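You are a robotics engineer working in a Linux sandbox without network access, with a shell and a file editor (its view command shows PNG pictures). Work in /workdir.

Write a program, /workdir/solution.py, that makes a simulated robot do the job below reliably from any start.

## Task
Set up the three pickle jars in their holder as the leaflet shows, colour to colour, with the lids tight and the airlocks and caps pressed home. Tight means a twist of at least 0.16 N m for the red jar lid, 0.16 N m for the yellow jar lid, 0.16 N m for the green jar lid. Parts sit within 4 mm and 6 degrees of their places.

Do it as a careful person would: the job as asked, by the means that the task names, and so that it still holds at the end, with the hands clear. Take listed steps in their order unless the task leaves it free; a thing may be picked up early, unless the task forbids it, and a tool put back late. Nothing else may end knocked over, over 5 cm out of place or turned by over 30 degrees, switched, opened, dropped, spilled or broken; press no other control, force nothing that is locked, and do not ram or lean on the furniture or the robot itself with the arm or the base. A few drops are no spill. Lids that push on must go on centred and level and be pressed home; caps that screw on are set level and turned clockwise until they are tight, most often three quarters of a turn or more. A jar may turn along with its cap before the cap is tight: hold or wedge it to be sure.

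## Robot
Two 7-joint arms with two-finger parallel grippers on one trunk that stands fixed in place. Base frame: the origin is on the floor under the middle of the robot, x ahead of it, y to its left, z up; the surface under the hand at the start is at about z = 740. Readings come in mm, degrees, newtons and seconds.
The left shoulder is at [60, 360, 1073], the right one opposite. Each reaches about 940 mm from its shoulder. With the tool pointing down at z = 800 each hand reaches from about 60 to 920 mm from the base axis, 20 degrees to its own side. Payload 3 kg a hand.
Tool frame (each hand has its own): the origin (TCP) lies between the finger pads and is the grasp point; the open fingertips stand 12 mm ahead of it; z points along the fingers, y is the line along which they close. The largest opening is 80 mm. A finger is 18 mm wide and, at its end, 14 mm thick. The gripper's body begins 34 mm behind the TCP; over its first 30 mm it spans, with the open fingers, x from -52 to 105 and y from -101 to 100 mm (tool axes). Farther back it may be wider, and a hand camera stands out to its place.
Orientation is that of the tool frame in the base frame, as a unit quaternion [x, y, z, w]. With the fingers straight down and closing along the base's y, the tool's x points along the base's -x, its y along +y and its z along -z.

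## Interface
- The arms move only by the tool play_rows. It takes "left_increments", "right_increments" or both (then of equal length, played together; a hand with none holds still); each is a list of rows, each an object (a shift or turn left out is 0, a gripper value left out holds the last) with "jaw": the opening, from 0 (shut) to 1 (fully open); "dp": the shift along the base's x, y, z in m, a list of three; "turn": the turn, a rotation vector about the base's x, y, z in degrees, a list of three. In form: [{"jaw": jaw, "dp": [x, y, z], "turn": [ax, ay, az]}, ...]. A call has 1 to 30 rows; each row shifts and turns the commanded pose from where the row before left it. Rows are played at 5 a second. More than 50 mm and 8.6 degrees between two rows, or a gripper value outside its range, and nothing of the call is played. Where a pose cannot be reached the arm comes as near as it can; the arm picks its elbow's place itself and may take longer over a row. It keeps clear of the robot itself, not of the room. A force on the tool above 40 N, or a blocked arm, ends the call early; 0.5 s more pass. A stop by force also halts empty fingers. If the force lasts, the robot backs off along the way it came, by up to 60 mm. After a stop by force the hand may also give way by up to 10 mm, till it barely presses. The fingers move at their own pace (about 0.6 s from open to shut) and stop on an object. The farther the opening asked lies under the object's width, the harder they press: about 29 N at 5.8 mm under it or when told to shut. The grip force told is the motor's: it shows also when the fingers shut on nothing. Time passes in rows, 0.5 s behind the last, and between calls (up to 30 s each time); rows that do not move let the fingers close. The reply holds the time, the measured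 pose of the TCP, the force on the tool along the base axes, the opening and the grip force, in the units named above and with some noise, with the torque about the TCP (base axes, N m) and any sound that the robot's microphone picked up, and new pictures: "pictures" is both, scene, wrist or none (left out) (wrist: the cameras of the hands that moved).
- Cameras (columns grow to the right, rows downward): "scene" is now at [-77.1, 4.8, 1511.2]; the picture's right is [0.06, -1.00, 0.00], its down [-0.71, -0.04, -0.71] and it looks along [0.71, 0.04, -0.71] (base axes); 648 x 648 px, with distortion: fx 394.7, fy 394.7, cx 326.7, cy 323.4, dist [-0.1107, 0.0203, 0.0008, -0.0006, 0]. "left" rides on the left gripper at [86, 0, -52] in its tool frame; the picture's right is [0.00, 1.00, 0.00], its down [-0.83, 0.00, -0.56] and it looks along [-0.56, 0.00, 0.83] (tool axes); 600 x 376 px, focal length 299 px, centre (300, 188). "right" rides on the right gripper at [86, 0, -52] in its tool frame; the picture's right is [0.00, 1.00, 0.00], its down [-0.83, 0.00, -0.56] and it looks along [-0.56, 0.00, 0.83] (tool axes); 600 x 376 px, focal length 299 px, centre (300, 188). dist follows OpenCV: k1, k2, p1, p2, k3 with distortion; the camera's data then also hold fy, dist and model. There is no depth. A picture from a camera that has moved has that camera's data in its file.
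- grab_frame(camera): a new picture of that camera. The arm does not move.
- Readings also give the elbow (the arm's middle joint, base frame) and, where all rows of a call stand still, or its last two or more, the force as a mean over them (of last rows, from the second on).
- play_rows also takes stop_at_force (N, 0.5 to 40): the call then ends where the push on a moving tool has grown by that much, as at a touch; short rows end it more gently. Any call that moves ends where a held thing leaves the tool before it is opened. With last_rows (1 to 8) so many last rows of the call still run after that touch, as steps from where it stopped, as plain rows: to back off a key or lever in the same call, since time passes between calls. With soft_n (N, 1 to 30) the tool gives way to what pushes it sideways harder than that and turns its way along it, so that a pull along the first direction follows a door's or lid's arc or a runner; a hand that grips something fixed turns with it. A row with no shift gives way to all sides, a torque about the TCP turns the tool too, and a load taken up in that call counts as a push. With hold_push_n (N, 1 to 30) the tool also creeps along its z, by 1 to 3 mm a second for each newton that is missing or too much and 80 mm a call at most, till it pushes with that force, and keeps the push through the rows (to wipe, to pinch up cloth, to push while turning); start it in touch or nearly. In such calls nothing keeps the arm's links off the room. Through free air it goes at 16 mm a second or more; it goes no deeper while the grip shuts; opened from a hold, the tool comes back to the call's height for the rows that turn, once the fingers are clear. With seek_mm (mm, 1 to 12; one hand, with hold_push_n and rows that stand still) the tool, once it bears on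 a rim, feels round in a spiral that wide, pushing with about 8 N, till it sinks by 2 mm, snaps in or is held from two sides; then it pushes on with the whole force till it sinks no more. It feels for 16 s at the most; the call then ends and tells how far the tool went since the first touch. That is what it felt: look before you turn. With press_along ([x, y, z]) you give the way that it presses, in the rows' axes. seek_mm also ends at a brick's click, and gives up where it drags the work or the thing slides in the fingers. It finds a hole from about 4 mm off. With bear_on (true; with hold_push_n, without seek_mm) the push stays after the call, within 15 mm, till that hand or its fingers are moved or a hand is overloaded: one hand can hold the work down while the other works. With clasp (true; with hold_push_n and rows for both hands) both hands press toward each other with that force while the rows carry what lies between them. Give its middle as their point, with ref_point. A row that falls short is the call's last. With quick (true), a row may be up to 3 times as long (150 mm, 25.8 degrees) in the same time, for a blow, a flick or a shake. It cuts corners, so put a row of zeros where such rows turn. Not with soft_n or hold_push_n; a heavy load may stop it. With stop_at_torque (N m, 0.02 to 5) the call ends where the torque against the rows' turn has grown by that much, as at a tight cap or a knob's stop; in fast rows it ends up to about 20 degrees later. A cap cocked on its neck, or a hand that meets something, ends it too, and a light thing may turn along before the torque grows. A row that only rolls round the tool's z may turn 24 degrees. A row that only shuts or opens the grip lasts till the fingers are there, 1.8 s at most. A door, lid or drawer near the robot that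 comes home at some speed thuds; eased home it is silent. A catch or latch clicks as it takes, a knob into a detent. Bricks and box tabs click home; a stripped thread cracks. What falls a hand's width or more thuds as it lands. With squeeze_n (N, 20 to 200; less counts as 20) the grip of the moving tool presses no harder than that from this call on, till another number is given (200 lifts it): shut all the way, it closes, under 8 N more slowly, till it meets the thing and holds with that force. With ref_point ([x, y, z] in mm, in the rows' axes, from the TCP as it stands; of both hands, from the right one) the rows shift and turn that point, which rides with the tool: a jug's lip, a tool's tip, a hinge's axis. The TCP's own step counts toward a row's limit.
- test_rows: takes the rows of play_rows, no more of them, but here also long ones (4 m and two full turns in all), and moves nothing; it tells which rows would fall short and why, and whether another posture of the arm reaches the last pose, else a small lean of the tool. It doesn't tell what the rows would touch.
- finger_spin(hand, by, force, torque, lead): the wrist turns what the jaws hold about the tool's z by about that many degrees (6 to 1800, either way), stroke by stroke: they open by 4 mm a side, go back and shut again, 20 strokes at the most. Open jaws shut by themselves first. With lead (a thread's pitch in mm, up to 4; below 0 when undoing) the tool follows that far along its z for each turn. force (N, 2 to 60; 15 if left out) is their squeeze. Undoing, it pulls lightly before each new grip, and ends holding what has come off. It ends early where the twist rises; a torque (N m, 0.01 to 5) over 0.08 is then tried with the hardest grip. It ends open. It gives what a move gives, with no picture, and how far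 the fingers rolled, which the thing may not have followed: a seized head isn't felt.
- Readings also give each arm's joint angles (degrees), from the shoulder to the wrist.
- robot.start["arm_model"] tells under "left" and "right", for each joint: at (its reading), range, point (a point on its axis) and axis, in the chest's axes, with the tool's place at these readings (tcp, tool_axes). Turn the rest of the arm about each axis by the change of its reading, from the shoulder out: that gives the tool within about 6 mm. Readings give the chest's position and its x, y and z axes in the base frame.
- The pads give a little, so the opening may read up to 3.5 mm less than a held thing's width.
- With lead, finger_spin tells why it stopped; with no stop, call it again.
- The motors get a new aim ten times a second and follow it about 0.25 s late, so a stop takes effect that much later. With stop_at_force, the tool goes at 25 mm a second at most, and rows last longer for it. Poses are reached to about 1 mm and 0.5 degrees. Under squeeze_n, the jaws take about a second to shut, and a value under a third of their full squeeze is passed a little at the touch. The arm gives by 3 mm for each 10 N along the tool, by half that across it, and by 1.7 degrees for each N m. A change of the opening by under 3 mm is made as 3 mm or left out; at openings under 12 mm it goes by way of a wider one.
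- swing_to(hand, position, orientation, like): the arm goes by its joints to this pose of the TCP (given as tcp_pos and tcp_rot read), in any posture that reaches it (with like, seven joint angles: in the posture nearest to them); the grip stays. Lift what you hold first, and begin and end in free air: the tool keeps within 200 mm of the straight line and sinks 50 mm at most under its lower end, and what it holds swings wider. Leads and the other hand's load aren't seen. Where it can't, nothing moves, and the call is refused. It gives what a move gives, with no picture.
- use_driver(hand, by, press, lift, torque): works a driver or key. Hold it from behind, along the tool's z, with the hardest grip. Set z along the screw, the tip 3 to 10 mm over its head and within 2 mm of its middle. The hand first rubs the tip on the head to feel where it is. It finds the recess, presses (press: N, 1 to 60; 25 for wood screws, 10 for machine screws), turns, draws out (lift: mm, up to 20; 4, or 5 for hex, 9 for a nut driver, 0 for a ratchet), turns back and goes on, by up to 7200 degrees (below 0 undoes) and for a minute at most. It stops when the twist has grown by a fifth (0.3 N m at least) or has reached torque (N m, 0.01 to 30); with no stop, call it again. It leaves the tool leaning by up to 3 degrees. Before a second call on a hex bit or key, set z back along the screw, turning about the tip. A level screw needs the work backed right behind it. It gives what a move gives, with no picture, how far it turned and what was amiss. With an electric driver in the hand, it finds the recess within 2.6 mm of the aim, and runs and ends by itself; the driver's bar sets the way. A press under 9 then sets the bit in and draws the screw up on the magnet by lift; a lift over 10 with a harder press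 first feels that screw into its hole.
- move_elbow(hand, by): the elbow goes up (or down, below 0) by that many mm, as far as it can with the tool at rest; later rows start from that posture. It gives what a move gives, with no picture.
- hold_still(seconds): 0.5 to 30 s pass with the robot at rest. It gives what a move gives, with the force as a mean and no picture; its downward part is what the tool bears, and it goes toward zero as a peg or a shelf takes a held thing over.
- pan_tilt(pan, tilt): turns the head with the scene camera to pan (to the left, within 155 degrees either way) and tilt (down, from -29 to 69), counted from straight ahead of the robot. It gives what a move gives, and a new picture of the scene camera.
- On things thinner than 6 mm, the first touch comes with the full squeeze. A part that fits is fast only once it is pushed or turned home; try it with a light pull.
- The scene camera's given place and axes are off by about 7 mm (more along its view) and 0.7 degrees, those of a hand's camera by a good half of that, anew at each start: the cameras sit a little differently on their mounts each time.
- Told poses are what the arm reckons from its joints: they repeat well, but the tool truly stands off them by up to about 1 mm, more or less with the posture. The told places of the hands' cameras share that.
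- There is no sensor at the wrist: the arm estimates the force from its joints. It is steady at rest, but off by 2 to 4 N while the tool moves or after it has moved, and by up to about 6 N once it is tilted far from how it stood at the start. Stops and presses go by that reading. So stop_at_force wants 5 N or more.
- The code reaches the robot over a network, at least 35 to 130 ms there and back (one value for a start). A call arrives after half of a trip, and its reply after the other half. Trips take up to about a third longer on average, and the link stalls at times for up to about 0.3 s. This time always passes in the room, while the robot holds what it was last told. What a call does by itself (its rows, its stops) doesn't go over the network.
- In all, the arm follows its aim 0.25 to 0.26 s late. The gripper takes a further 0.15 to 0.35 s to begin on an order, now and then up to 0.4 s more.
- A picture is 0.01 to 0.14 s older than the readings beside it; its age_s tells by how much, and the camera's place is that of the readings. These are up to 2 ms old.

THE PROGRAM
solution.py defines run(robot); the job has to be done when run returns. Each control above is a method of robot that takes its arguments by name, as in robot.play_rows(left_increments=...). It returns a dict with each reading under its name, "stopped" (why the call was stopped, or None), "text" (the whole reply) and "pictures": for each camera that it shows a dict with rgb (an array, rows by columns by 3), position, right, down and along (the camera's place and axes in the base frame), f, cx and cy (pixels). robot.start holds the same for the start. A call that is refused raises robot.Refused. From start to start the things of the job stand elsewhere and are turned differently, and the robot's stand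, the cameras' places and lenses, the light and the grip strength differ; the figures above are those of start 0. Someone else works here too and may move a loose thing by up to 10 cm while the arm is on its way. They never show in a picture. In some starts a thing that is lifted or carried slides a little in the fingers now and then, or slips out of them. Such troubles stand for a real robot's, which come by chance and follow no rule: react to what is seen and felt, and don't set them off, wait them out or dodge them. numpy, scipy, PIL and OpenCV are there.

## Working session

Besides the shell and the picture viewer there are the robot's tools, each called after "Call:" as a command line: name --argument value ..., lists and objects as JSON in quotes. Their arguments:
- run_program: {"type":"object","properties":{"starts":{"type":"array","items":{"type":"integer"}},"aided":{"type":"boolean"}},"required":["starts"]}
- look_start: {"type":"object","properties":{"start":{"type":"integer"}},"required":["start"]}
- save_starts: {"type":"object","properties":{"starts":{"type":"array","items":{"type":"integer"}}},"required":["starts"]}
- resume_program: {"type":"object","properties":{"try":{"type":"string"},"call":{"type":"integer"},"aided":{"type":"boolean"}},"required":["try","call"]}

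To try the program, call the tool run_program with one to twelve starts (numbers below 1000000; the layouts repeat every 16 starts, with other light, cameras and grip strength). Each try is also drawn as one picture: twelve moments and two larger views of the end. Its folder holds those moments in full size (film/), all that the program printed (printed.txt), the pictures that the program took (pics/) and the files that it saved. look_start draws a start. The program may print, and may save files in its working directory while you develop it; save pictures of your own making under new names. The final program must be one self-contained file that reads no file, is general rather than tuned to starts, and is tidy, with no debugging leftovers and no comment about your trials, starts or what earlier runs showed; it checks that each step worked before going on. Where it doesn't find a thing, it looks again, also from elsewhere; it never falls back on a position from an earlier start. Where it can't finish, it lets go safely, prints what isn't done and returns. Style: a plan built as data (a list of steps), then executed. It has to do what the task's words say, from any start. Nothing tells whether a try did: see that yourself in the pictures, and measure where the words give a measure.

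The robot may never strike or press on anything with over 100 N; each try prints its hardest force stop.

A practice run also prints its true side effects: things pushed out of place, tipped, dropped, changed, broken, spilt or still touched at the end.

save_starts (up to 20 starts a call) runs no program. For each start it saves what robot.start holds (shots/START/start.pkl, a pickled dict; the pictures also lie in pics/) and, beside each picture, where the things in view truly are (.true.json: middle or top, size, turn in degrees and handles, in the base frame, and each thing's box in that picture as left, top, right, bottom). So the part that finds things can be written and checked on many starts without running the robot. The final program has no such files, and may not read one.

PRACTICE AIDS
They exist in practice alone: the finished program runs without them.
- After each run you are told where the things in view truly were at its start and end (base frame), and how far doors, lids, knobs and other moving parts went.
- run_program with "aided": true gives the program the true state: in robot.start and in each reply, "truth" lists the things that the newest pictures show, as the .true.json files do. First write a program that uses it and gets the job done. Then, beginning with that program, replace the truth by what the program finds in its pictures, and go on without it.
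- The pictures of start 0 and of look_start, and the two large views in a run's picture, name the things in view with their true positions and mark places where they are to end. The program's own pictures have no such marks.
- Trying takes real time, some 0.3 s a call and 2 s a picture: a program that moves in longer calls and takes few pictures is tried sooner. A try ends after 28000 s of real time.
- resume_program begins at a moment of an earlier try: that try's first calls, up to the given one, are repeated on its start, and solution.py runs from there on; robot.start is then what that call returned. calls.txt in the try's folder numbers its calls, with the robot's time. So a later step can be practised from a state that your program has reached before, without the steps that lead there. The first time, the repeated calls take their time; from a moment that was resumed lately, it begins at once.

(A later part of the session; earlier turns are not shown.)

```bash
cd /workdir; cat dev/src/20_vision.py
```

```text
# ---------------------------------------------------------------- seeing

def log_colours(rgb):
    """Red over green, blue over green and brightness, as logarithms."""
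    level = np.log(cv2.GaussianBlur(rgb.astype(np.float32), (0, 0), 0.7) + 6)
    return np.dstack([level[..., 0] - level[..., 1], level[..., 2] - level[..., 1], level[..., 1]])


# How much a pixel has each tint, from its log colours relative to the table's.
TINTS = {
    "red": lambda r, b, v: ramp(r + 0.6 * b, 0.3, 0.55) * ramp(b, -0.3, -0.1),
    "yellow": lambda r, b, v: ramp(-b, 0.22, 0.5) * ramp(v, -1.3, -1.0) * ramp(-abs(r), -0.4, -0.28),
    "green": lambda r, b, v: ramp(-r - 0.5 * b, 0.3, 0.6) * ramp(0.15 * b - r, 0.15, 0.3),
    "red print": lambda r, b, v: ramp(r, 0.4, 0.7) * ramp(b, -0.15, 0.05),
    "yellow print": lambda r, b, v: ramp(-b, 0.3, 0.7) * ramp(v, -1.2, -0.9) * ramp(-abs(r), -0.4, -0.25),
    "green print": lambda r, b, v: ramp(-r - 0.1 * b, 0.4, 0.72),
    "black": lambda r, b, v: ramp(-v, 0.6, 1.0) * ramp(-abs(r + 0.23), -0.6, -0.3) * ramp(b, -0.4, 0.0),
    "glass": lambda r, b, v: (ramp(-r - 0.13 * v, 0.06, 0.16) * ramp(-r - 0.65 * b, -0.01, 0.05)
                              * ramp(b, -0.02, 0.06) * ramp(v, -0.9, -0.6)),
    "grey": lambda r, b, v: (ramp(b - 0.5 * r - 0.25 * v, 0.08, 0.24) * ramp(-abs(r + 0.17), -0.28, -0.18)
                             * ramp(v, -0.9, -0.6)),
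    "clear": lambda r, b, v: ramp(-np.hypot(np.hypot(r + 0.2, b - 0.17), v + 0.2), -0.45, -0.2),
    "oak": lambda r, b, v: ramp(r - 0.25 * v, 0.09, 0.19) * ramp(-v, 0.1, 0.3) * ramp(-r, -0.45, -0.3),
    "pale": lambda r, b, v: ramp(0.4 * b - r, 0.06, 0.11) * ramp(-b, -0.24, -0.18) * ramp(v, -0.2, 0.0),
    "paper": lambda r, b, v: ramp(b, 0.14, 0.24) * ramp(r, -0.25, -0.2) * ramp(v, -0.2, 0.0),
}


class Eye:
    """A hand's camera: how it truly sits against its told place, and how it sees the table."""

    def __init__(self):
        self.mount = np.eye(4)
        self.table = np.zeros(3, np.float32)


class View:
    """One picture, with the hand that took it and the things that may hide others in it."""

    def __init__(self, picture, eye, tool, opening, things=()):
        self.eye, self.tool, self.opening, self.things = eye, tool, opening, things
        self.rgb = picture["rgb"]
        axes = np.array([picture["right"], picture["down"], picture["along"]]).T
        self.told = pose_of(picture["position"], Rotation.from_matrix(axes).as_matrix())
        self.focal, self.centre = picture["f"], np.array([picture["cx"], picture["cy"]])
        self.maps = {}

    @property
    def camera(self):
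        return self.told @ self.eye.mount

    def local(self, points):
        camera = self.camera
        return (points - camera[:3, 3]) @ camera[:3, :3]

    def project(self, points):
        local = self.local(points)
        return self.focal * local[..., :2] / np.maximum(local[..., 2:], 1.0) + self.centre

    def onto(self, pixel, z):
        """Where the ray through a pixel comes down to the height z (None if it doesn't)."""
        camera = self.camera
        ray = camera[:3, :3] @ np.r_[(pixel - self.centre) / self.focal, 1.0]
        reach = (z - camera[2, 3]) / ray[2]
        return camera[:3, 3] + ray * reach if reach > 0 else None

    def map(self, tint):
        if tint not in self.maps:
            colours = cv2.split(log_colours(self.rgb) - self.eye.table)
            self.maps[tint] = (255 * TINTS[tint](*colours)).astype(np.uint8)
        return self.maps[tint]

    def free(self):
        """The pixels that the fingers and the picture's border leave free."""
        if "free" not in self.maps:
            mask = np.zeros(self.rgb.shape[:2], np.uint8)
            mask[4:-4, 4:-4] = 1
            for box in finger_boxes(self.opening):
                pixels = self.project(apply(self.tool, corners(*box)))
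                cv2.fillConvexPoly(mask, cv2.convexHull(pixels.astype(np.int32)), 0)
            self.maps["free"] = cv2.erode(mask, np.ones((5, 5), np.uint8))
        return self.maps["free"]

    def lookup(self, image, pixels):
        columns, rows = np.moveaxis(np.rint(pixels).astype(int), -1, 0)
        return image[np.clip(rows, 0, image.shape[0] - 1), np.clip(columns, 0, image.shape[1] - 1)]

    def shows(self, points):
        return (self.lookup(self.free(), self.project(points)) > 0) & (self.local(points)[..., 2] > 25)

    def unhidden(self, points, thing):
        """Which of a thing's points no other thing stands in front of."""
        pixels, keep = self.project(points), self.shows(points)
        others = [other for other in self.things if may_hide(other, thing)]
        if not others or not keep.any():
            return keep
        ray, farthest = thing.middle - self.camera[:3, 3], self.local(points)[:, 2].max() + 10
        beside = np.cross([other.middle - thing.middle for other in others], ray / np.linalg.norm(ray))
        for other, distance in zip(others, np.linalg.norm(beside, axis=1)):
            if distance < other.shape.radius + thing.shape.radius:
                solid = other.points
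                depths = self.local(solid)[:, 2]
                before = (solid[:, 2] > points[:, 2].mean() + 2) & (depths > 20) & (depths < farthest)
                if before.sum() > 2:
                    keep &= outside(pixels, hull_of(solid[before], self), 2.0)
        return keep

    def mask(self, tint):
        return cv2.morphologyEx((self.map(tint) > 127).astype(np.uint8), cv2.MORPH_CLOSE, np.ones((3, 3)))

    def stray(self, thing):
        """The pixels with a thing's tint that no other known thing accounts for."""
        tint = thing.tint(thing.shape.patches[0])
        mask = self.mask(tint) & self.free()
        for other in self.things:
            if other.pose is None or other.key == thing.key:
                continue
            pieces = [patch.points for patch in other.shape.patches if other.tint(patch).startswith(tint.split()[0])]
            if other.kind in ("leaflet", "jar", "airlock"):
                pieces = [other.shape.solid]
            elif other.kind == "holder":
                pieces.append(NAME_PLATES)
            for points in (apply(other.pose, piece) for piece in pieces):
                points = points[self.local(points)[:, 2] > 25]
                if len(points):
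                    outline = cv2.convexHull(self.project(points).astype(np.int32))
                    cv2.polylines(cv2.fillConvexPoly(mask, outline, 0), [outline], True, 0, 7)
        return cv2.morphologyEx(mask, cv2.MORPH_OPEN, np.ones((3, 3)))


def blobs(mask):
    """The middle and the area of each patch in a mask."""
    outlines, _ = cv2.findContours(mask, cv2.RETR_EXTERNAL, cv2.CHAIN_APPROX_SIMPLE)
    moments = [cv2.moments(cv2.convexHull(outline)) for outline in outlines]
    return [(np.array([m["m10"], m["m01"]]) / m["m00"], m["m00"]) for m in moments if m["m00"] >= 20]


def may_hide(other, thing):
    """Whether one thing can be in front of another; a weight shows through its jar."""
    if thing.kind == "filled holder" and (other.placed or other.kind == "holder"):
        return False
    return other.pose is not None and other.key != thing.key and (other.kind, thing.kind) != ("jar", "weight")


def faces(patch, pose, view):
    """Whether a patch can show: clear plastic has its tint only against the table."""
    if patch.tint == "grey":
        return pose[2, 3] < TABLE + 100
    if patch.facing is None:
        return True
    to_camera = view.camera[:3, 3] - apply(pose, patch.points.mean(0))
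    return (pose[:3, :3] @ patch.facing) @ to_camera > patch.least_slant * np.linalg.norm(to_camera)


def hull_of(points, view):
    """The corners of a convex piece's outline (as points and pixels) and its sides' normals."""
    pixels = view.project(points)
    order = cv2.convexHull(pixels.astype(np.float32), returnPoints=False)[:, 0]
    sides = np.roll(pixels[order], -1, 0) - pixels[order]
    lengths = np.linalg.norm(sides, axis=1) + 1e-9
    return points[order], pixels[order], np.c_[sides[:, 1], -sides[:, 0]] / lengths[:, None], lengths


def outside(pixels, hull, margin):
    _, outline, outward, _ = hull
    return (pixels @ outward.T - (outline * outward).sum(1)).max(1) > margin


def glinting(thing, points, view):
    """Which points lie on a glossy top face that is seen so flat that it loses its colour."""
    to_camera, axis = view.camera[:3, 3] - points, thing.pose[:3, 2]
    slant = to_camera @ axis / np.linalg.norm(to_camera, axis=1)
    return ((points - thing.pose[:3, 3]) @ axis > thing.shape.disc - 1.5) & (slant > 0) & (slant < 0.42)


def expected_edges(thing, view):
    """Where a thing's edges should show: a list of (tint, points, outward normals in the picture)."""
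    if view.local(thing.middle)[2] < 40:
        return []
    hulls = [(patch, hull_of(apply(thing.pose, patch.points), view))
             for patch in thing.shape.patches if faces(patch, thing.pose, view)]
    edges = []
    for patch, (tips, _, normals, lengths) in hulls:
        ends = np.cumsum(lengths)
        along = np.arange(1.0, ends[-1], np.clip(ends[-1] / 120, 2.0, 8.0))
        side = np.searchsorted(ends, along)
        share = (1 - (ends[side] - along) / lengths[side])[:, None]
        points = tips[side] * (1 - share) + np.roll(tips, -1, 0)[side] * share
        pixels, keep = view.project(points), view.unhidden(points, thing)
        if patch.tint == "{}" and thing.shape.disc:
            keep &= ~glinting(thing, points, view)
        for other, hull in hulls:
            if other is not patch and other.layer >= patch.layer:
                keep &= outside(pixels, hull, 1.2)
        edges.append((thing.tint(patch), points[keep], normals[side][keep]))
    for rim in thing.shape.rims if view.local(thing.middle)[2] < 125 else ():
        points = apply(thing.pose, rings((rim.radius, rim.height), count=72))
        radial = (points - points.mean(0)) / rim.radius
        to_camera = view.camera[:3, 3] - points
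        keep = (radial * to_camera).sum(1) > 0.4 * np.linalg.norm(to_camera, axis=1)
        keep &= view.unhidden(points, thing)
        pixels = view.project(points)
        normals = (np.roll(pixels, -1, 0) - np.roll(pixels, 1, 0))[:, ::-1] * [1, -1]
        outward = view.project(points - rim.side * thing.pose[:3, 2]) - pixels
        normals *= (np.sign((normals * outward).sum(1)) / (np.linalg.norm(normals, axis=1) + 1e-9))[:, None]
        edges.append((thing.tint(rim), points[keep], normals[keep]))
    return [edge for edge in edges if len(edge[1]) > 2]


def edge_offsets(view, tint, pixels, normals, reach):
    """How far along each normal the tint ends, to a fraction of a pixel (NaN where it doesn't)."""
    steps = np.arange(-reach - 3, reach + 3.1, 0.5)
    grid = (pixels[:, None] + steps[:, None] * normals[:, None]).astype(np.float32)
    share, colour = (cv2.remap(image, grid, None, cv2.INTER_LINEAR, borderMode=cv2.BORDER_REPLICATE)
                     .astype(float) for image in (view.map(tint), view.rgb))
    inner = np.arange(6, len(steps) - 6)
    drop = sum(share[:, inner - k] - share[:, inner + k] for k in (2, 3, 4)) / (3 * 255)
    best = np.argmax(drop - 0.15 * abs(steps[inner]) / reach, 1)
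    each = np.arange(len(pixels))
    window = colour[each[:, None], inner[best][:, None] + np.arange(-4, 5)]
    contrast = window[:, 0] - window[:, -1]
    filled = ((window - window[:, -1:]) * contrast[:, None]).sum(2) / ((contrast ** 2).sum(1)[:, None] + 1e-6)
    offsets = steps[inner[best]] + (np.clip(filled, -0.2, 1.2).sum(1) - 4.5) / 2
    return np.where(drop[each, best] > 0.3, offsets, np.nan)


def edge_errors(thing, view, reach):
    """For each edge point: the point, pixels gained per mm that it moves, and pixels it is off."""
    edges = expected_edges(thing, view)
    if not edges:
        return np.zeros((0, 3)), np.zeros((0, 3)), np.zeros(0)
    errors = np.concatenate([edge_offsets(view, tint, view.project(points), normals, reach)
                             for tint, points, normals in edges])
    points, normals = (np.concatenate([edge[k] for edge in edges]) for k in (1, 2))
    local = view.local(points)
    slopes = np.c_[normals, -(normals * local[:, :2]).sum(1) / local[:, 2]] * view.focal / local[:, 2:]
    return points, slopes @ view.camera[:3, :3].T, errors


def weighted_edges(thing, view, reach):
    """The edge points that were found, weighted so that stray ones count little."""
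    points, slopes, errors = edge_errors(thing, view, reach)
    found = ~np.isnan(errors)
    weights = 0.5 / np.sqrt(1 + (errors[found] / max(0.7, reach / 2.5)) ** 2)
    return points[found], slopes[found] * weights[:, None], errors[found] * weights


def patch_shares(thing, view):
    """For each patch: its tint, how many edge points it should show, and the share found in place."""
    return [(tint, len(points), np.mean(abs(edge_offsets(view, tint, view.project(points), normals, 2)) < 1.2))
            for tint, points, normals in expected_edges(thing, view)]


def pooled(shares):
    count = sum(number for _, number, _ in shares)
    return sum(number * share for _, number, share in shares) / max(count, 1), count


def agreement(thing, view):
    """The share of a thing's edge points that lie on an edge of its tint, and how many there are."""
    return pooled(patch_shares(thing, view))


def in_sight(thing, view):
    return agreement(thing, view)[1] >= 20


def matches(thing, view, least=0.42):
    """Whether a thing shows at its pose. In its jar a weight has no clear edges, only its tint."""
    if thing.kind == "weight" and thing.placed:
        return tint_share(thing, thing.pose[None], view)[0] > 0.85
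    return in_sight(thing, view) and agreement(thing, view)[0] > least


def motion_rows(points, slopes, about):
    """How the edge errors change with a shift (mm) and a turn (degrees) in the axes of a pose."""
    levers = np.radians(np.cross(points - about[:3, 3], slopes))
    return np.c_[slopes @ about[:3, :3], levers @ about[:3, :3]]


def small_move(change):
    return pose_of(change[:3], Rotation.from_rotvec(change[3:], degrees=True).as_matrix())


# How freely a fit may shift (x, y, z) and turn (about x, y, z) a thing.
ON_TABLE = (30, 30, 0.01, 0.01, 0.01, 20)
IN_FINGERS = (6, 1.5, 6, 0.5, 8, 4)
SEATED = (0.5, 0.5, 0.5, 0.01, 0.01, 0.01)
IN_STACK = (3, 3, 1, 0.01, 0.01, 1)
FROM_CLOSE = (3, 3, 1, 0.01, 0.01, 4)
UP_THE_NECK = (1, 1, 5, 0.01, 0.01, 0.01)
ANYHOW = (10, 10, 10, 20, 20, 20)
WIDE_REACHES = (16, 11, 7, 4, 3, 2)


def best_move(things, views, freedom, about, reaches=(8, 5, 3, 2, 2)):
    """The move of the things as one body that lays their edges on those of the pictures."""
    stiffness = 1 / np.array(freedom, float) ** 2
    change, move = np.zeros(6), np.eye(4)
    for reach in reaches:
        normal, pull = np.diag(stiffness), -stiffness * change
        for thing, view in product(things, views):
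            points, slopes, errors = weighted_edges(thing.at(move @ thing.pose), view, reach)
            rows = motion_rows(points, slopes, shifted(about, about[:3, :3] @ change[:3]))
            normal, pull = normal + rows.T @ rows, pull + rows.T @ errors
        change = change + np.linalg.solve(normal, pull)
        move = about @ small_move(change) @ inverse(about)
    return move


def fitted(thing, views, freedom=ON_TABLE, reaches=(8, 5, 3, 2, 2), about=None):
    """The thing, moved onto its edges; a round one is not turned about its own axis."""
    about = pose_of(thing.middle) if about is None else about
    pose = best_move([thing], views, freedom, about, reaches) @ thing.pose
    if thing.shape.round:
        twist = rotation_vector(thing.pose[:3, :3].T @ pose[:3, :3])[2]
        pose = pose @ pose_of(rotation=turned(-twist))
    return thing.at(pose)


def in_fingers(thing, view):
    """A held thing as it sits in the fingers, in which it may have slid or swung."""
    def fit(x=0, z=0, swing=0):
        move = view.tool @ pose_of((x, 0, z), turned(0, swing)) @ inverse(view.tool)
        return fitted(thing.at(move @ thing.pose), [view], freedom, WIDE_REACHES, view.tool)

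    level = thing.kind == "weight"
    freedom = IN_FINGERS[:3] + (0.01,) * 3 if level else IN_FINGERS
    found = fit()
    if matches(found, view, 0.7):
        return found
    other = max((fit(x, z, swing) for x, z in ((0, 0), (-7, 0), (7, 0), (0, 7))
                 for swing in ((0,) if level else (0, -15, 15, -30, 30))), key=lambda one: evidence(one, [view]))
    return other if evidence(other, [view]) > evidence(found, [view]) + 0.1 else found


def calibrate(things, views):
    """Fit the mounts of the cameras and the places of the things to all pictures at once."""
    eyes = list({id(view.eye): view.eye for view in views}.values())
    freedom = np.array([5, 5, 5, 0.6, 0.6, 0.6] * len(eyes) + list(ON_TABLE) * len(things), float)
    for reach in (9, 7, 5, 4, 3, 2, 2, 2):
        normal, pull = np.diag(1 / freedom ** 2), np.zeros(len(freedom))
        for (k, thing), view in product(enumerate(things), views):
            points, slopes, errors = weighted_edges(thing, view, reach)
            rows = np.c_[-motion_rows(points, slopes, view.camera),
                         motion_rows(points, slopes, pose_of(thing.middle))]
            slots = np.r_[np.arange(6) + 6 * eyes.index(view.eye), np.arange(6) + 6 * (len(eyes) + k)]
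            normal[np.ix_(slots, slots)] += rows.T @ rows
            pull[slots] += rows.T @ errors
        change = np.linalg.solve(normal, pull).reshape(-1, 6)
        for eye, step in zip(eyes, change):
            eye.mount = eye.mount @ small_move(step)
        for thing, step in zip(things, change[len(eyes):]):
            about = pose_of(thing.middle)
            thing.pose = about @ small_move(step) @ inverse(about) @ thing.pose
    for view in views:
        view.maps.pop("free", None)


def tint_share(thing, poses, view):
    """For each pose, how much of the thing's patches shows their tints."""
    total, count = np.zeros(len(poses)), np.zeros(len(poses))
    for patch in thing.shape.patches:
        middle = patch.points.mean(0)
        some = patch.points[::max(1, len(patch.points) // 12)]
        probes = np.concatenate([middle + (some - middle) * part for part in (0.55, 0.8)])
        points = apply(poses, probes)
        seen = view.shows(points)
        if patch.facing is not None:
            to_camera = view.camera[:3, 3] - points
            slant = ((poses[:, :3, :3] @ patch.facing)[:, None] * to_camera).sum(2)
            seen &= slant > patch.least_slant * np.linalg.norm(to_camera, axis=2)
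        total += (view.lookup(view.map(thing.tint(patch)), view.project(points)) * seen).mean(1) / 255
        count += seen.mean(1)
    return total / np.maximum(count, 0.6)


def guesses(thing, view, rests, supports):
    """Rough poses of a thing: one for each blob that could be a patch of it."""
    shape = thing.shape
    for anchor, rest, support in product(shape.anchors, rests, supports):
        patch = shape.patches[anchor]
        yaws = [0] if shape.round and rest % 180 == 0 else range(0, 360, 6)
        rolls = [0] if shape.round or rest == 0 else range(0, 360, 90)
        poses = np.array([shape.resting(np.zeros(2), turned(yaw, rest) @ turned(roll), support)
                          for yaw, roll in product(yaws, rolls)])
        middles = poses[:, :3, :3] @ patch.points.mean(0) + poses[:, :3, 3]
        for pixel, area in blobs(view.mask(thing.tint(patch))):
            spots = [view.onto(pixel, z) for z in middles[:, 2]]
            if any(spot is None for spot in spots) or not in_work_area(spots[0]):
                continue
            moved = poses.copy()
            moved[:, :3, 3] += np.array(spots) - middles
            shares = tint_share(thing, moved, view)
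            pose = moved[np.argmax(shares)]
            whole = cv2.contourArea(hull_of(apply(pose, patch.points), view)[1].astype(np.float32))
            if shares.max() > 0.45 and 0.4 < area / (whole + 1e-6) < 3.5:
                yield thing.at(pose)


def in_work_area(point):
    return all(low < value < high for value, (low, high) in zip(point, WORK_AREA))


def evidence(thing, views):
    """How well pictures bear out a thing's pose: each counts by how much of it it should show."""
    shares = [agreement(thing, view) for view in views]
    return sum(max(share - 0.45, -0.1) * min(count / 30, 1.0) for share, count in shares)


def candidates(thing, views, rests=None, supports=(TABLE,)):
    """Where a thing may be, as (evidence, thing at that pose), the best first."""
    found = []
    for view in views:
        for guess in guesses(thing, view, rests or thing.shape.rests[:1], supports):
            guess = fitted(guess, [view], reaches=(6, 4, 3, 2))
            known = any(weight > 0.5 and alike(guess, other) for weight, other in found)
            if known or agreement(guess, view)[0] < 0.55:
                continue
            near = [other for other in views if other.shows(guess.middle)] or [view]
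            guess = fitted(guess, near, reaches=(6, 5, 4, 3, 2, 2))
            found.append((evidence(guess, near), guess))
    return sorted(found, key=lambda pair: -pair[0])


def alike(a, b):
    """Whether two poses of a thing are the same as far as its symmetry lets one tell."""
    turn = {"jar": 90, "rack": 180}.get(a.kind, 360)
    twist = (heading(a.pose[:3, 1]) - heading(b.pose[:3, 1]) + turn / 2) % turn - turn / 2
    return (np.linalg.norm(a.middle - b.middle) < 6 and a.pose[:3, 2] @ b.pose[:3, 2] > 0.99
            and (a.shape.round or abs(twist) < 8))


def sightings(thing, views, room):
    """Points at which the pictures show a thing's tint with nothing known to explain it, the likeliest first."""
    patch = thing.shape.patches[0].points
    size = np.linalg.norm(patch - patch.mean(0), axis=1).max()
    masks = [view.stray(thing) for view in views]
    depths = [cv2.distanceTransform(cv2.morphologyEx(mask, cv2.MORPH_CLOSE, np.ones((15, 15))), cv2.DIST_L2, 3)
              for mask in masks]
    found = []
    for view, mask in zip(views, masks):
        for pixel, area in blobs(mask):
            points = [view.onto(pixel, z) for z in np.arange(TABLE + 6, TABLE + 240, 2)]
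            points = np.array([point for point in points if point is not None and in_work_area(point)]).reshape(-1, 3)
            filled = area / np.pi / (size * view.focal / view.local(points)[:, 2]) ** 2
            afloat = room.clear(points[:, None] - UP * (thing.shape.radius + 10), 14)
            points = points[(filled > 0.1) & (filled < 1.5) & ~afloat]
            scores = (TABLE - points[:, 2]) / 200
            for other, depth in zip(views, depths):
                inside = other.lookup(depth, other.project(points)) * other.local(points)[:, 2] / other.focal
                scores += other.shows(points) * ((np.minimum(inside, 2) / 2 + inside / size) * (inside < 1.2 * size) - 0.4)
            if len(points) and scores.max() > 0:
                found.append((scores.max(), points[np.argmax(scores)]))
    return spaced([point for _, point in sorted(found, key=lambda pair: -pair[0])], 25)


def tumbled(thing, views, point):
    """The poses, at any lean, that suit a thing whose tint shows at a point."""
    shape = thing.shape
    rolls = [0] if shape.round else range(0, 360, 15)
    poses = np.array([pose_of(point, turned(yaw, tilt) @ turned(roll))
                      for yaw, tilt, roll in product(range(0, 360, 15), range(0, 181, 15), rolls)])
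    poses = poses @ pose_of(-shape.patches[0].points.mean(0))
    sunk = TABLE - poses[:, 2, 3] - (poses[:, 2, :3] @ shape.solid.T).min(1)
    shares = sum(tint_share(thing, poses, view) for view in views) - 0.1 * np.maximum(sunk - 3, 0)
    chosen = []
    for pose in poses[np.argsort(-shares)[:150]]:
        if len(chosen) < 10 and all(pose[:3, 2] @ other[:3, 2] < 0.87 for other in chosen):
            chosen.append(pose)
    return [fitted(thing.at(pose), views, ANYHOW, WIDE_REACHES + (2,)) for pose in chosen]


def at_rest(thing, views):
    """The thing laid flat on the table, if it nearly lies so."""
    rest = min(thing.shape.rests, key=lambda rest: abs(rest - lean(thing.pose)))
    if abs(rest - lean(thing.pose)) > 6 or thing.points[:, 2].min() > TABLE + 3:
        return thing
    levelling = turned(heading(thing.pose[:3, 2]), rest) @ turned(heading(thing.pose[:3, 2]), lean(thing.pose)).T
    return fitted(thing.at(thing.shape.resting(thing.middle[:2], levelling @ thing.pose[:3, :3])), views)


def hollowness(thing, view, side):
    """How much darker a face of a lid or a cap is just inside its far rim than on that rim."""
    camera = apply(inverse(thing.pose), view.camera[:3, 3])
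    ways = np.array([turned(heading(-camera) + yaw)[:, 0] for yaw in range(-60, 61, 10)])
    radii = thing.shape.girth + np.arange(-6, -0.9, 0.5)
    points = apply(thing.pose, ways[:, None] * radii[:, None] + UP * thing.shape.disc * (side > 0))
    if view.shows(points).mean() < 0.9:
        return np.nan
    light = np.log(view.rgb.max(2).astype(np.float32) + 6)
    profile = np.median(cv2.remap(light, view.project(points).astype(np.float32), None, cv2.INTER_LINEAR), 0)
    return profile[7:].max() - profile[:7].min()


def right_way_round(thing, view):
    """From -1 to 1: how far a picture bears out which end is the top, where the outline doesn't tell."""
    to_camera = view.camera[:3, 3] - thing.middle
    slant = thing.pose[:3, 2] @ to_camera / np.linalg.norm(to_camera)
    if thing.kind == "jar" and abs(slant) < 0.75:
        probes = apply(thing.pose, corners((-9, 0, 9), (-9, 0, 9), (8, 16, 100, 108)))
        clear = view.lookup(view.map("clear"), view.project(probes)).reshape(-1, 4).mean(0) / 255
        return (clear[2:].mean() - clear[:2].mean()) * view.shows(probes).all()
    if thing.kind in ("lid", "cap") and abs(slant) > 0.45 and np.linalg.norm(to_camera) < 240:
        return np.sign(slant) * np.nan_to_num(1 - 2 * ramp(hollowness(thing, view, slant), 0.1, 0.3))
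    return 0.0


def righted(thing, views):
    """The thing turned end for end if the pictures say so; in doubt it is taken to be upright."""
    support = sum(right_way_round(thing, view) for view in views) + 0.3 * thing.pose[2, 2]
    if support > -0.1 or thing.kind in ("weight", "airlock"):
        return thing
    heights = thing.shape.patches[0].points[:, 2]
    return thing.at(thing.pose @ pose_of(UP * (heights.min() + heights.max()), turned(0, 180)))


def find_leaflet(views):
    """The leaflet is too large to show as one blob, so its lower edge is searched for."""
    leaflet = Thing("leaflet")
    poses = np.array([pose_of((x, y, TABLE), turned(yaw)) for x, y, yaw in
                      product(range(700, 1080, 12), range(-300, 400, 14), range(-24, 25, 6))])
    paper = np.r_[corners((0,), range(-185, 186, 37), (14,)),
                  corners((0,), (-198, 198), (40, 80, 120))] @ LEAFLET_FACE.T
    beside = np.r_[corners((-14,), range(-185, 186, 37), (0,)),
                   corners((0,), (-226, 226), (15, 40, 80)) @ LEAFLET_FACE.T]
    signs = np.r_[np.ones(len(paper)), -np.ones(len(beside))]
    points = apply(poses, np.r_[paper, beside])
    scores = sum((view.lookup(view.map("paper"), view.project(points)) * view.shows(points)) @ signs
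                 for view in views) / 255
    if scores.max() < len(paper):
        return None
    return fitted(leaflet.at(poses[np.argmax(scores)]), views, reaches=(10, 8, 6, 4, 3, 2)).pose
```

```bash
cd /workdir; cat dev/src/30_reach.py dev/src/40_hand.py
```

```text
# ---------------------------------------------------------------- reach and room

class Arm:
    """An arm's chain of joints, to tell beforehand how it would take a pose."""

    LONGEST = 719.4                # from the shoulder to the wrist
    WRIST = (88.0, 207.0)          # from the wrist to the TCP: across the tool and along it

    def __init__(self, start, hand):
        model, chest = start["arm_model"][hand], np.array(start["chest axes"], float)
        self.at = np.radians(model["at"])
        self.low, self.high = np.radians(model["range"]).T
        self.points = np.array(model["point"]) @ chest + start["chest position"]
        self.axes = np.array(model["axis"]) @ chest
        self.axes /= np.linalg.norm(self.axes, axis=1)[:, None]
        self.crosses = np.array([np.cross(np.eye(3), axis) for axis in self.axes])
        self.tool = pose_of(np.array(model["tcp"]) @ chest + start["chest position"],
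                            Rotation.from_matrix((np.array(model["tool_axes"]) @ chest).T).as_matrix())
        self.shoulder = self.points[0]

    def chain(self, angles):
        """For rows of joint angles: the tool's poses, and the joints' points and axes."""
        turn, shift = np.tile(np.eye(3), (len(angles), 1, 1)), np.zeros((len(angles), 3))
        points, axes = [], []
        for point, axis, cross, by in zip(self.points, self.axes, self.crosses, (angles - self.at).T):
            points.append(turn @ point + shift)
            axes.append(turn @ axis)
            by = by[:, None, None]
            turn = turn @ (np.eye(3) + np.sin(by) * cross + (1 - np.cos(by)) * (cross @ cross))
            shift = points[-1] - turn @ point
        poses = np.tile(np.eye(4), (len(angles), 1, 1))
        poses[:, :3, :3], poses[:, :3, 3] = turn, shift
        return poses @ self.tool, np.stack(points, 1), np.stack(axes, 1)

    def solve(self, poses, steps=40):
        """Joint angles with the elbow up for these poses, and by how many mm each is missed."""
        angles = np.tile(np.radians([0.0, 20, 0, 90, 0, 60, 0]), (len(poses), 1))
        away = poses[:, :3, 3] - self.shoulder
        angles[:, 0] = np.sign(self.axes[0, 2]) * np.arctan2(away[:, 1], away[:, 0])
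        tools, _, axes = self.chain(angles)
        roll = np.swapaxes(tools[:, :3, :3], 1, 2) @ poses[:, :3, :3]
        angles[:, 6] = (np.arctan2(roll[:, 1, 0] - roll[:, 0, 1], roll[:, 0, 0] + roll[:, 1, 1])
                        * np.sign((axes[:, 6] * tools[:, :3, 2]).sum(1)))
        low, high = self.low.copy(), self.high.copy()
        low[3], low[6], high[6] = np.radians(28), -np.inf, np.inf
        for step in range(steps):
            tools, points, axes = self.chain(angles)
            turns = Rotation.from_matrix(poses[:, :3, :3] @ np.swapaxes(tools[:, :3, :3], 1, 2))
            errors = np.c_[(poses - tools)[:, :3, 3] / 300, turns.as_rotvec()]
            effects = np.concatenate([np.cross(axes, tools[:, None, :3, 3] - points) / 300, axes], 2)
            jacobians = np.swapaxes(effects, 1, 2)
            inward = np.maximum(low + 0.35 - angles, 0) - np.maximum(angles - high + 0.35, 0)
            wish = 0.6 * inward * [1, 1, 1, 0, 1, 1, 0] - angles * [0, 0, 0.15, 0, 0.02, 0, 0]
            wish = wish[..., None] * (step < steps - 8)
            change = (wish + effects @ np.linalg.solve(jacobians @ effects + 2e-4 * np.eye(6),
                                                       errors[..., None] - jacobians @ wish))[..., 0]
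            change *= 0.3 / np.maximum(abs(change).max(1, keepdims=True), 0.3)
            angles = np.clip(angles + change, low, high)
        middle = (self.low[6] + self.high[6]) / 2
        angles[:, 6] = middle + np.radians(wrapped(np.degrees(angles[:, 6] - middle)))
        return angles, 300 * np.linalg.norm(errors, axis=1)

    def leeway(self, angles):
        """How many degrees the joints are from their nearest limit."""
        return np.degrees(np.minimum(angles - self.low, self.high - angles).min(-1))

    def stretch(self, poses):
        """The least distance from the shoulder to the wrist that these poses need."""
        axis = poses[..., :3, 2]
        flange = poses[..., :3, 3] - self.WRIST[1] * axis - self.shoulder
        across = np.linalg.norm(np.cross(flange, axis), axis=-1)
        return np.hypot(across - self.WRIST[0], (flange * axis).sum(-1))

    def drawn_in(self, pose, stretch=705.0):
        """The pose, brought nearer to the shoulder as far as it takes to reach it."""
        inward = (self.shoulder - pose[:3, 3]) * [1, 1, 0]
        poses = shifted(pose, np.linspace(0, 0.5, 150)[:, None] * inward)
        return poses[np.argmax(self.stretch(poses) <= stretch)]

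    def limbs(self, angles):
        """The middles of balls that hold the wrist and the forearm, which bulges inward."""
        _, points, axes = self.chain(angles)
        wrist, flange = points[:, 4], points[:, 6]
        back = axes[:, 4] * np.sign(self.axes[4] @ (self.points[3] - self.points[4]))
        inward = axes[:, 5] * -np.sign(self.axes[5, 1] * self.shoulder[1])
        places = [*product(range(0, 360, 50), [0]), *product(range(0, 200, 50), [60])]
        return np.stack([flange] + [wrist + a * back + b * inward for a, b in places], 1)


LIMB_RADIUS = 52
BODY_POINTS = np.concatenate([shell(*box, 12 if box[2][1] > -100 else 20) for box in HAND_BODY])


def finger_points(opening):
    return np.concatenate([shell(*box, 9) for box in finger_boxes(opening)])


class Room:
    """A map of how high the things reach: what clears it can also come and go straight down."""

    CELL = 2.0
    CORNER = np.array([100.0, -800.0])
    SIZE = (580, 830)

    def __init__(self, things):
        heights = np.zeros(self.SIZE, np.float32)
        for thing in things:
            if thing.pose is not None:
                points = thing.points
                np.maximum.at(heights, self.cells(points), points[:, 2])
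        self.maps = {None: cv2.morphologyEx(heights, cv2.MORPH_CLOSE, np.ones((7, 7)))}

    def cells(self, points):
        index = np.rint((points[..., :2] - self.CORNER) / self.CELL).astype(int)
        return tuple(np.clip(index[..., k], 0, self.SIZE[k] - 1) for k in (0, 1))

    def heights(self, margin):
        """The map with every thing grown by the margin."""
        if margin not in self.maps:
            cells = round(margin / self.CELL)
            square = round(0.41 * cells)
            grown = cv2.dilate(self.maps[None], np.ones((2 * square + 1,) * 2))
            grown = cv2.dilate(grown, cv2.getStructuringElement(cv2.MORPH_CROSS, (3, 3)),
                               iterations=cells - square)
            self.maps[margin] = np.maximum(grown + margin, TABLE + 1)
        return self.maps[margin]

    def clear(self, points, margin):
        """Whether each set of points stays off the table, and off the things by the margin."""
        return (points[..., 2] >= self.heights(margin)[self.cells(points)]).all(-1)

    def tightness(self, points, radius=0):
        """A cost for each set of points that grows as it nears a thing; infinite at a touch."""
        return sum(np.where(self.clear(points, radius + margin), 0.0, cost)
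                   for margin, cost in ((2, np.inf), (6, 3.0), (14, 1.0)))


# ---------------------------------------------------------------- a hand

class Trouble(Exception):
    """Something did not go as meant; the step has to be taken up anew."""


ROW = (48.0, 8.3)                  # the longest row: mm, degrees
GENTLE_ROW = (24.0, 7.0)
HIGH = 1100.0                      # a height of the TCP that is above everything
OVER_JARS = TABLE + 130            # an empty hand travels above this, as things may have been moved


def between(a, b, share):
    turn = rotation_vector(b[:3, :3] @ a[:3, :3].T) * share
    return pose_of(a[:3, 3] + (b - a)[:3, 3] * share,
                   Rotation.from_rotvec(turn, degrees=True).as_matrix() @ a[:3, :3])


def line(a, b, row):
    """The poses from a (left out) to b, no more than a row apart."""
    count = max(1, int(np.ceil(max(np.divide(apart(a, b), row)) - 1e-6)))
    return [between(a, b, k / count) for k in range(1, count + 1)]


def rows_through(start, poses):
    return [{"dp": ((b - a)[:3, 3] / 1000).tolist(), "turn": rotation_vector(b[:3, :3] @ a[:3, :3].T).tolist()}
            for a, b in zip([start, *poses], poses)]


class Hand:
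    """One arm with its gripper and its camera."""

    def __init__(self, robot, name):
        self.robot, self.name = robot, name
        self.side = 1 if name == "left" else -1
        self.arm, self.eye = Arm(robot.start, name), Eye()
        self.readings = robot.start
        self.parking = pose_of((350, 500 * self.side, HIGH), pointing())
        self.held, self.hold, self.grasp = None, None, None            # what it holds, and how
        self.sounds = ""           # what was heard since the hand last took a thing
        self.aim = self.pose       # where it last set out for
        self.misses = []           # the aims that turned out badly

    @property
    def pose(self):
        return pose_of(self.readings[f"{self.name}_tcp_pos"],
                       Rotation.from_quat(self.readings[f"{self.name}_tcp_rot"]).as_matrix())

    @property
    def width(self):
        return self.readings[f"{self.name}_width"]

    @property
    def angles(self):
        return np.radians(self.readings[f"{self.name}_joint angles"])

    @property
    def parked(self):
        return apart(self.pose, self.parking)[0] < 20

    @property
    def row(self):
        return GENTLE_ROW if self.held else ROW

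    def miss(self, why):
        """The trouble to raise when the present aim turns out badly; later plans shun that aim."""
        self.misses.append(self.aim)
        return Trouble(why)

    def call(self, control, **arguments):
        """Run a control; returns why it stopped early, if it did."""
        try:
            self.readings = getattr(self.robot, control)(**arguments)
        except self.robot.Refused as refusal:
            raise self.miss(f"{control} was refused: {refusal}") from refusal
        self.sounds += " ".join(text for text in self.readings["text"].splitlines() if text.startswith("heard"))
        stopped = self.readings["stopped"]
        if self.held:
            self.held.pose = self.pose @ self.grasp
            if self.width < 4 or "left the tool" in (stopped or ""):
                thing, self.held = self.held, None
                thing.lose()
                raise Trouble(f"the {thing.name} slipped out of the fingers")
        return stopped

    def carry(self, thing, hold):
        """Note that a thing is in the fingers, where its pose says."""
        self.held, self.grasp = thing, inverse(self.pose) @ thing.pose
        self.hold = replace(hold, tool=inverse(self.grasp))

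    @property
    def bulk(self):
        """Points all over the hand and its load; what was gripped askew may have swung square."""
        points = [BODY_POINTS, finger_points(self.width)]
        if self.held:
            load = apply(self.grasp, self.held.shape.solid)
            points.append(load)
            if self.hold.skew:
                about = np.cross(self.grasp[:3, 2], self.grasp[:3, 2] * [1, 0, 1])
                points += [load @ spin(about, share * abs(self.hold.skew)).T for share in (0.5, 1)]
        return np.concatenate(points)

    def play(self, rows, **options):
        return self.call("play_rows", **{f"{self.name}_increments": rows}, **options)

    def look(self, things):
        picture = self.robot.grab_frame(camera=self.name)["pictures"][self.name]
        things = [replace(thing) if thing is self.held else thing for thing in things]
        return View(picture, self.eye, self.pose, self.width, things)

    def open(self, opening):
        self.held = None
        if abs(self.width - opening) > 2:
            self.play([{"jaw": min(opening / 80, 1.0)}])

    def shut(self):
        """Close the fingers; tells whether nothing stopped the call."""
        return not self.play([{"jaw": 0.0}], squeeze_n=200)

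    def follow(self, poses, **options):
        """Go through the poses as far as the arm gets; tells whether that is to their end."""
        while poses:
            poses = [pose for a, b in zip([self.pose, *poses], poses) for pose in line(a, b, self.row)]
            part, poses = poses[:30], poses[30:]
            stopped = self.play(rows_through(self.pose, part), **options)
            if stopped and "stop_at_force" not in options:
                raise self.miss(stopped)
            if stopped or apart(self.pose, part[-1])[0] > 8:
                return False
        return True

    def go(self, poses):
        if not self.follow(poses):
            raise self.miss(f"the {self.name} arm fell short of its aim")

    def glide(self, pose):
        distance, angle = apart(self.pose, pose)
        if distance > 0.5 or angle > 0.3:
            self.go([pose])

    def feel(self, pose, force, step=5.0):
        """Go slowly to a pose; tells whether the push grew by that force on the way."""
        return not self.follow(line(self.pose, pose, (step, 2.0)), stop_at_force=force)

    def push(self, force):
        """Push straight down with a force; tells whether something bore it."""
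        return self.feel(shifted(self.pose, -UP * 29), force, 1)

    def column(self, pose, top):
        """Poses from one straight up to a height, drawn in only where the arm runs out of reach."""
        heights = np.linspace(pose[2, 3], top, int(abs(top - pose[2, 3]) // self.row[0]) + 2)
        limit = max(712.0, self.arm.stretch(pose) + 4)
        return [pose] + [self.arm.drawn_in(at_height(pose, z), min(limit, 718.5)) for z in heights[1:]]

    def rise(self, by):
        self.follow(self.column(self.pose, self.pose[2, 3] + by)[1:])

    def reaches(self, poses):
        """Ask the robot whether its arm can go through these poses."""
        poses = poses[::-int(np.ceil(len(poses) / 30))][::-1]
        try:
            reply = self.robot.test_rows(**{f"{self.name}_increments": rows_through(self.pose, poses)})
        except self.robot.Refused:
            return False
        return not any("fall short" in key for key in reply)

    def swing(self, pose):
        angles = self.arm.solve(pose[None])[0][0]
        stopped = self.call("swing_to", hand=self.name, position=pose[:3, 3].tolist(),
                            orientation=Rotation.from_matrix(pose[:3, :3]).as_quat().tolist(),
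                            like=np.degrees(angles).tolist())
        if stopped:
            raise self.miss(stopped)

    def traverse(self, goal, height):
        """Level poses from over the hand to over the goal, turning the way that the wrist allows."""
        start = self.pose
        angles = np.linspace(self.angles, self.arm.solve(goal[None])[0][0], 16)
        across = self.arm.chain(angles)[0][:, :3, 1]
        yaw = wrapped(np.diff([heading(y) for y in (start[:3, 1], *across, goal[:3, 1])])).sum()
        first = at_height(start, height)
        last = at_height(pose_of(goal[:3, 3], turned(-yaw) @ goal[:3, :3]), height)
        distance, tilt = apart(first, last)
        shares = np.linspace(0, 1, int(max(distance / self.row[0], (abs(yaw) + tilt) / self.row[1])) + 2)
        poses = [between(first, last, share) for share in shares]
        limit = max(705.0, *(self.arm.stretch(end) + 1 for end in (start, goal)))
        return [self.arm.drawn_in(pose_of(pose[:3, 3], turned(yaw * share) @ pose[:3, :3]), limit)
                for pose, share in zip(poses, shares)]

    def travel(self, goal, room):
        """Go to a pose by the lowest way that clears the room."""
        start, points, self.aim = self.pose, self.bulk, goal
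        distance, angle = apart(start, goal)
        if distance < 15 and angle < 6:
            return self.glide(goal)
        floor = TABLE if self.held or np.linalg.norm((goal - start)[:2, 3]) < 40 and angle < 20 else OVER_JARS
        lowest = max(start[2, 3], goal[2, 3])
        for height in (*np.arange(lowest, max(lowest, HIGH) + 60, 20), *np.arange(lowest - 40, start[2, 3], -40)):
            level = self.traverse(goal, height)
            dense = np.array([level[0]] + [pose for a, b in zip(level, level[1:]) for pose in line(a, b, (16, 6))])
            legs = np.array(line(start, level[0], (12, 6)) + line(goal, level[-1], (12, 6)))
            swept = apply(dense, points)
            if (swept[..., 2].min() > floor and room.clear(swept, 18).all()
                    and room.clear(apply(legs, points), 2).all()
                    and room.clear(self.arm.limbs(self.arm.solve(dense)[0]), LIMB_RADIUS + 2).all()
                    and self.reaches(level + [goal])):
                self.glide(level[0])
                self.go(level[1:])
                return self.glide(goal)
        self.vault(goal)

    def vault(self, goal):
        """Go to a pose by a swing of the joints, high over the things."""
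        if self.pose[2, 3] < HIGH - 10:
            self.rise(HIGH - self.pose[2, 3])
        if self.pose[2, 3] < HIGH - 30:
            raise self.miss(f"the {self.name} arm does not get high enough to swing")
        descent = self.column(goal, max(goal[2, 3], HIGH))[::-1]
        self.swing(self.arm.drawn_in(descent[0], 690))
        self.go(descent)
```

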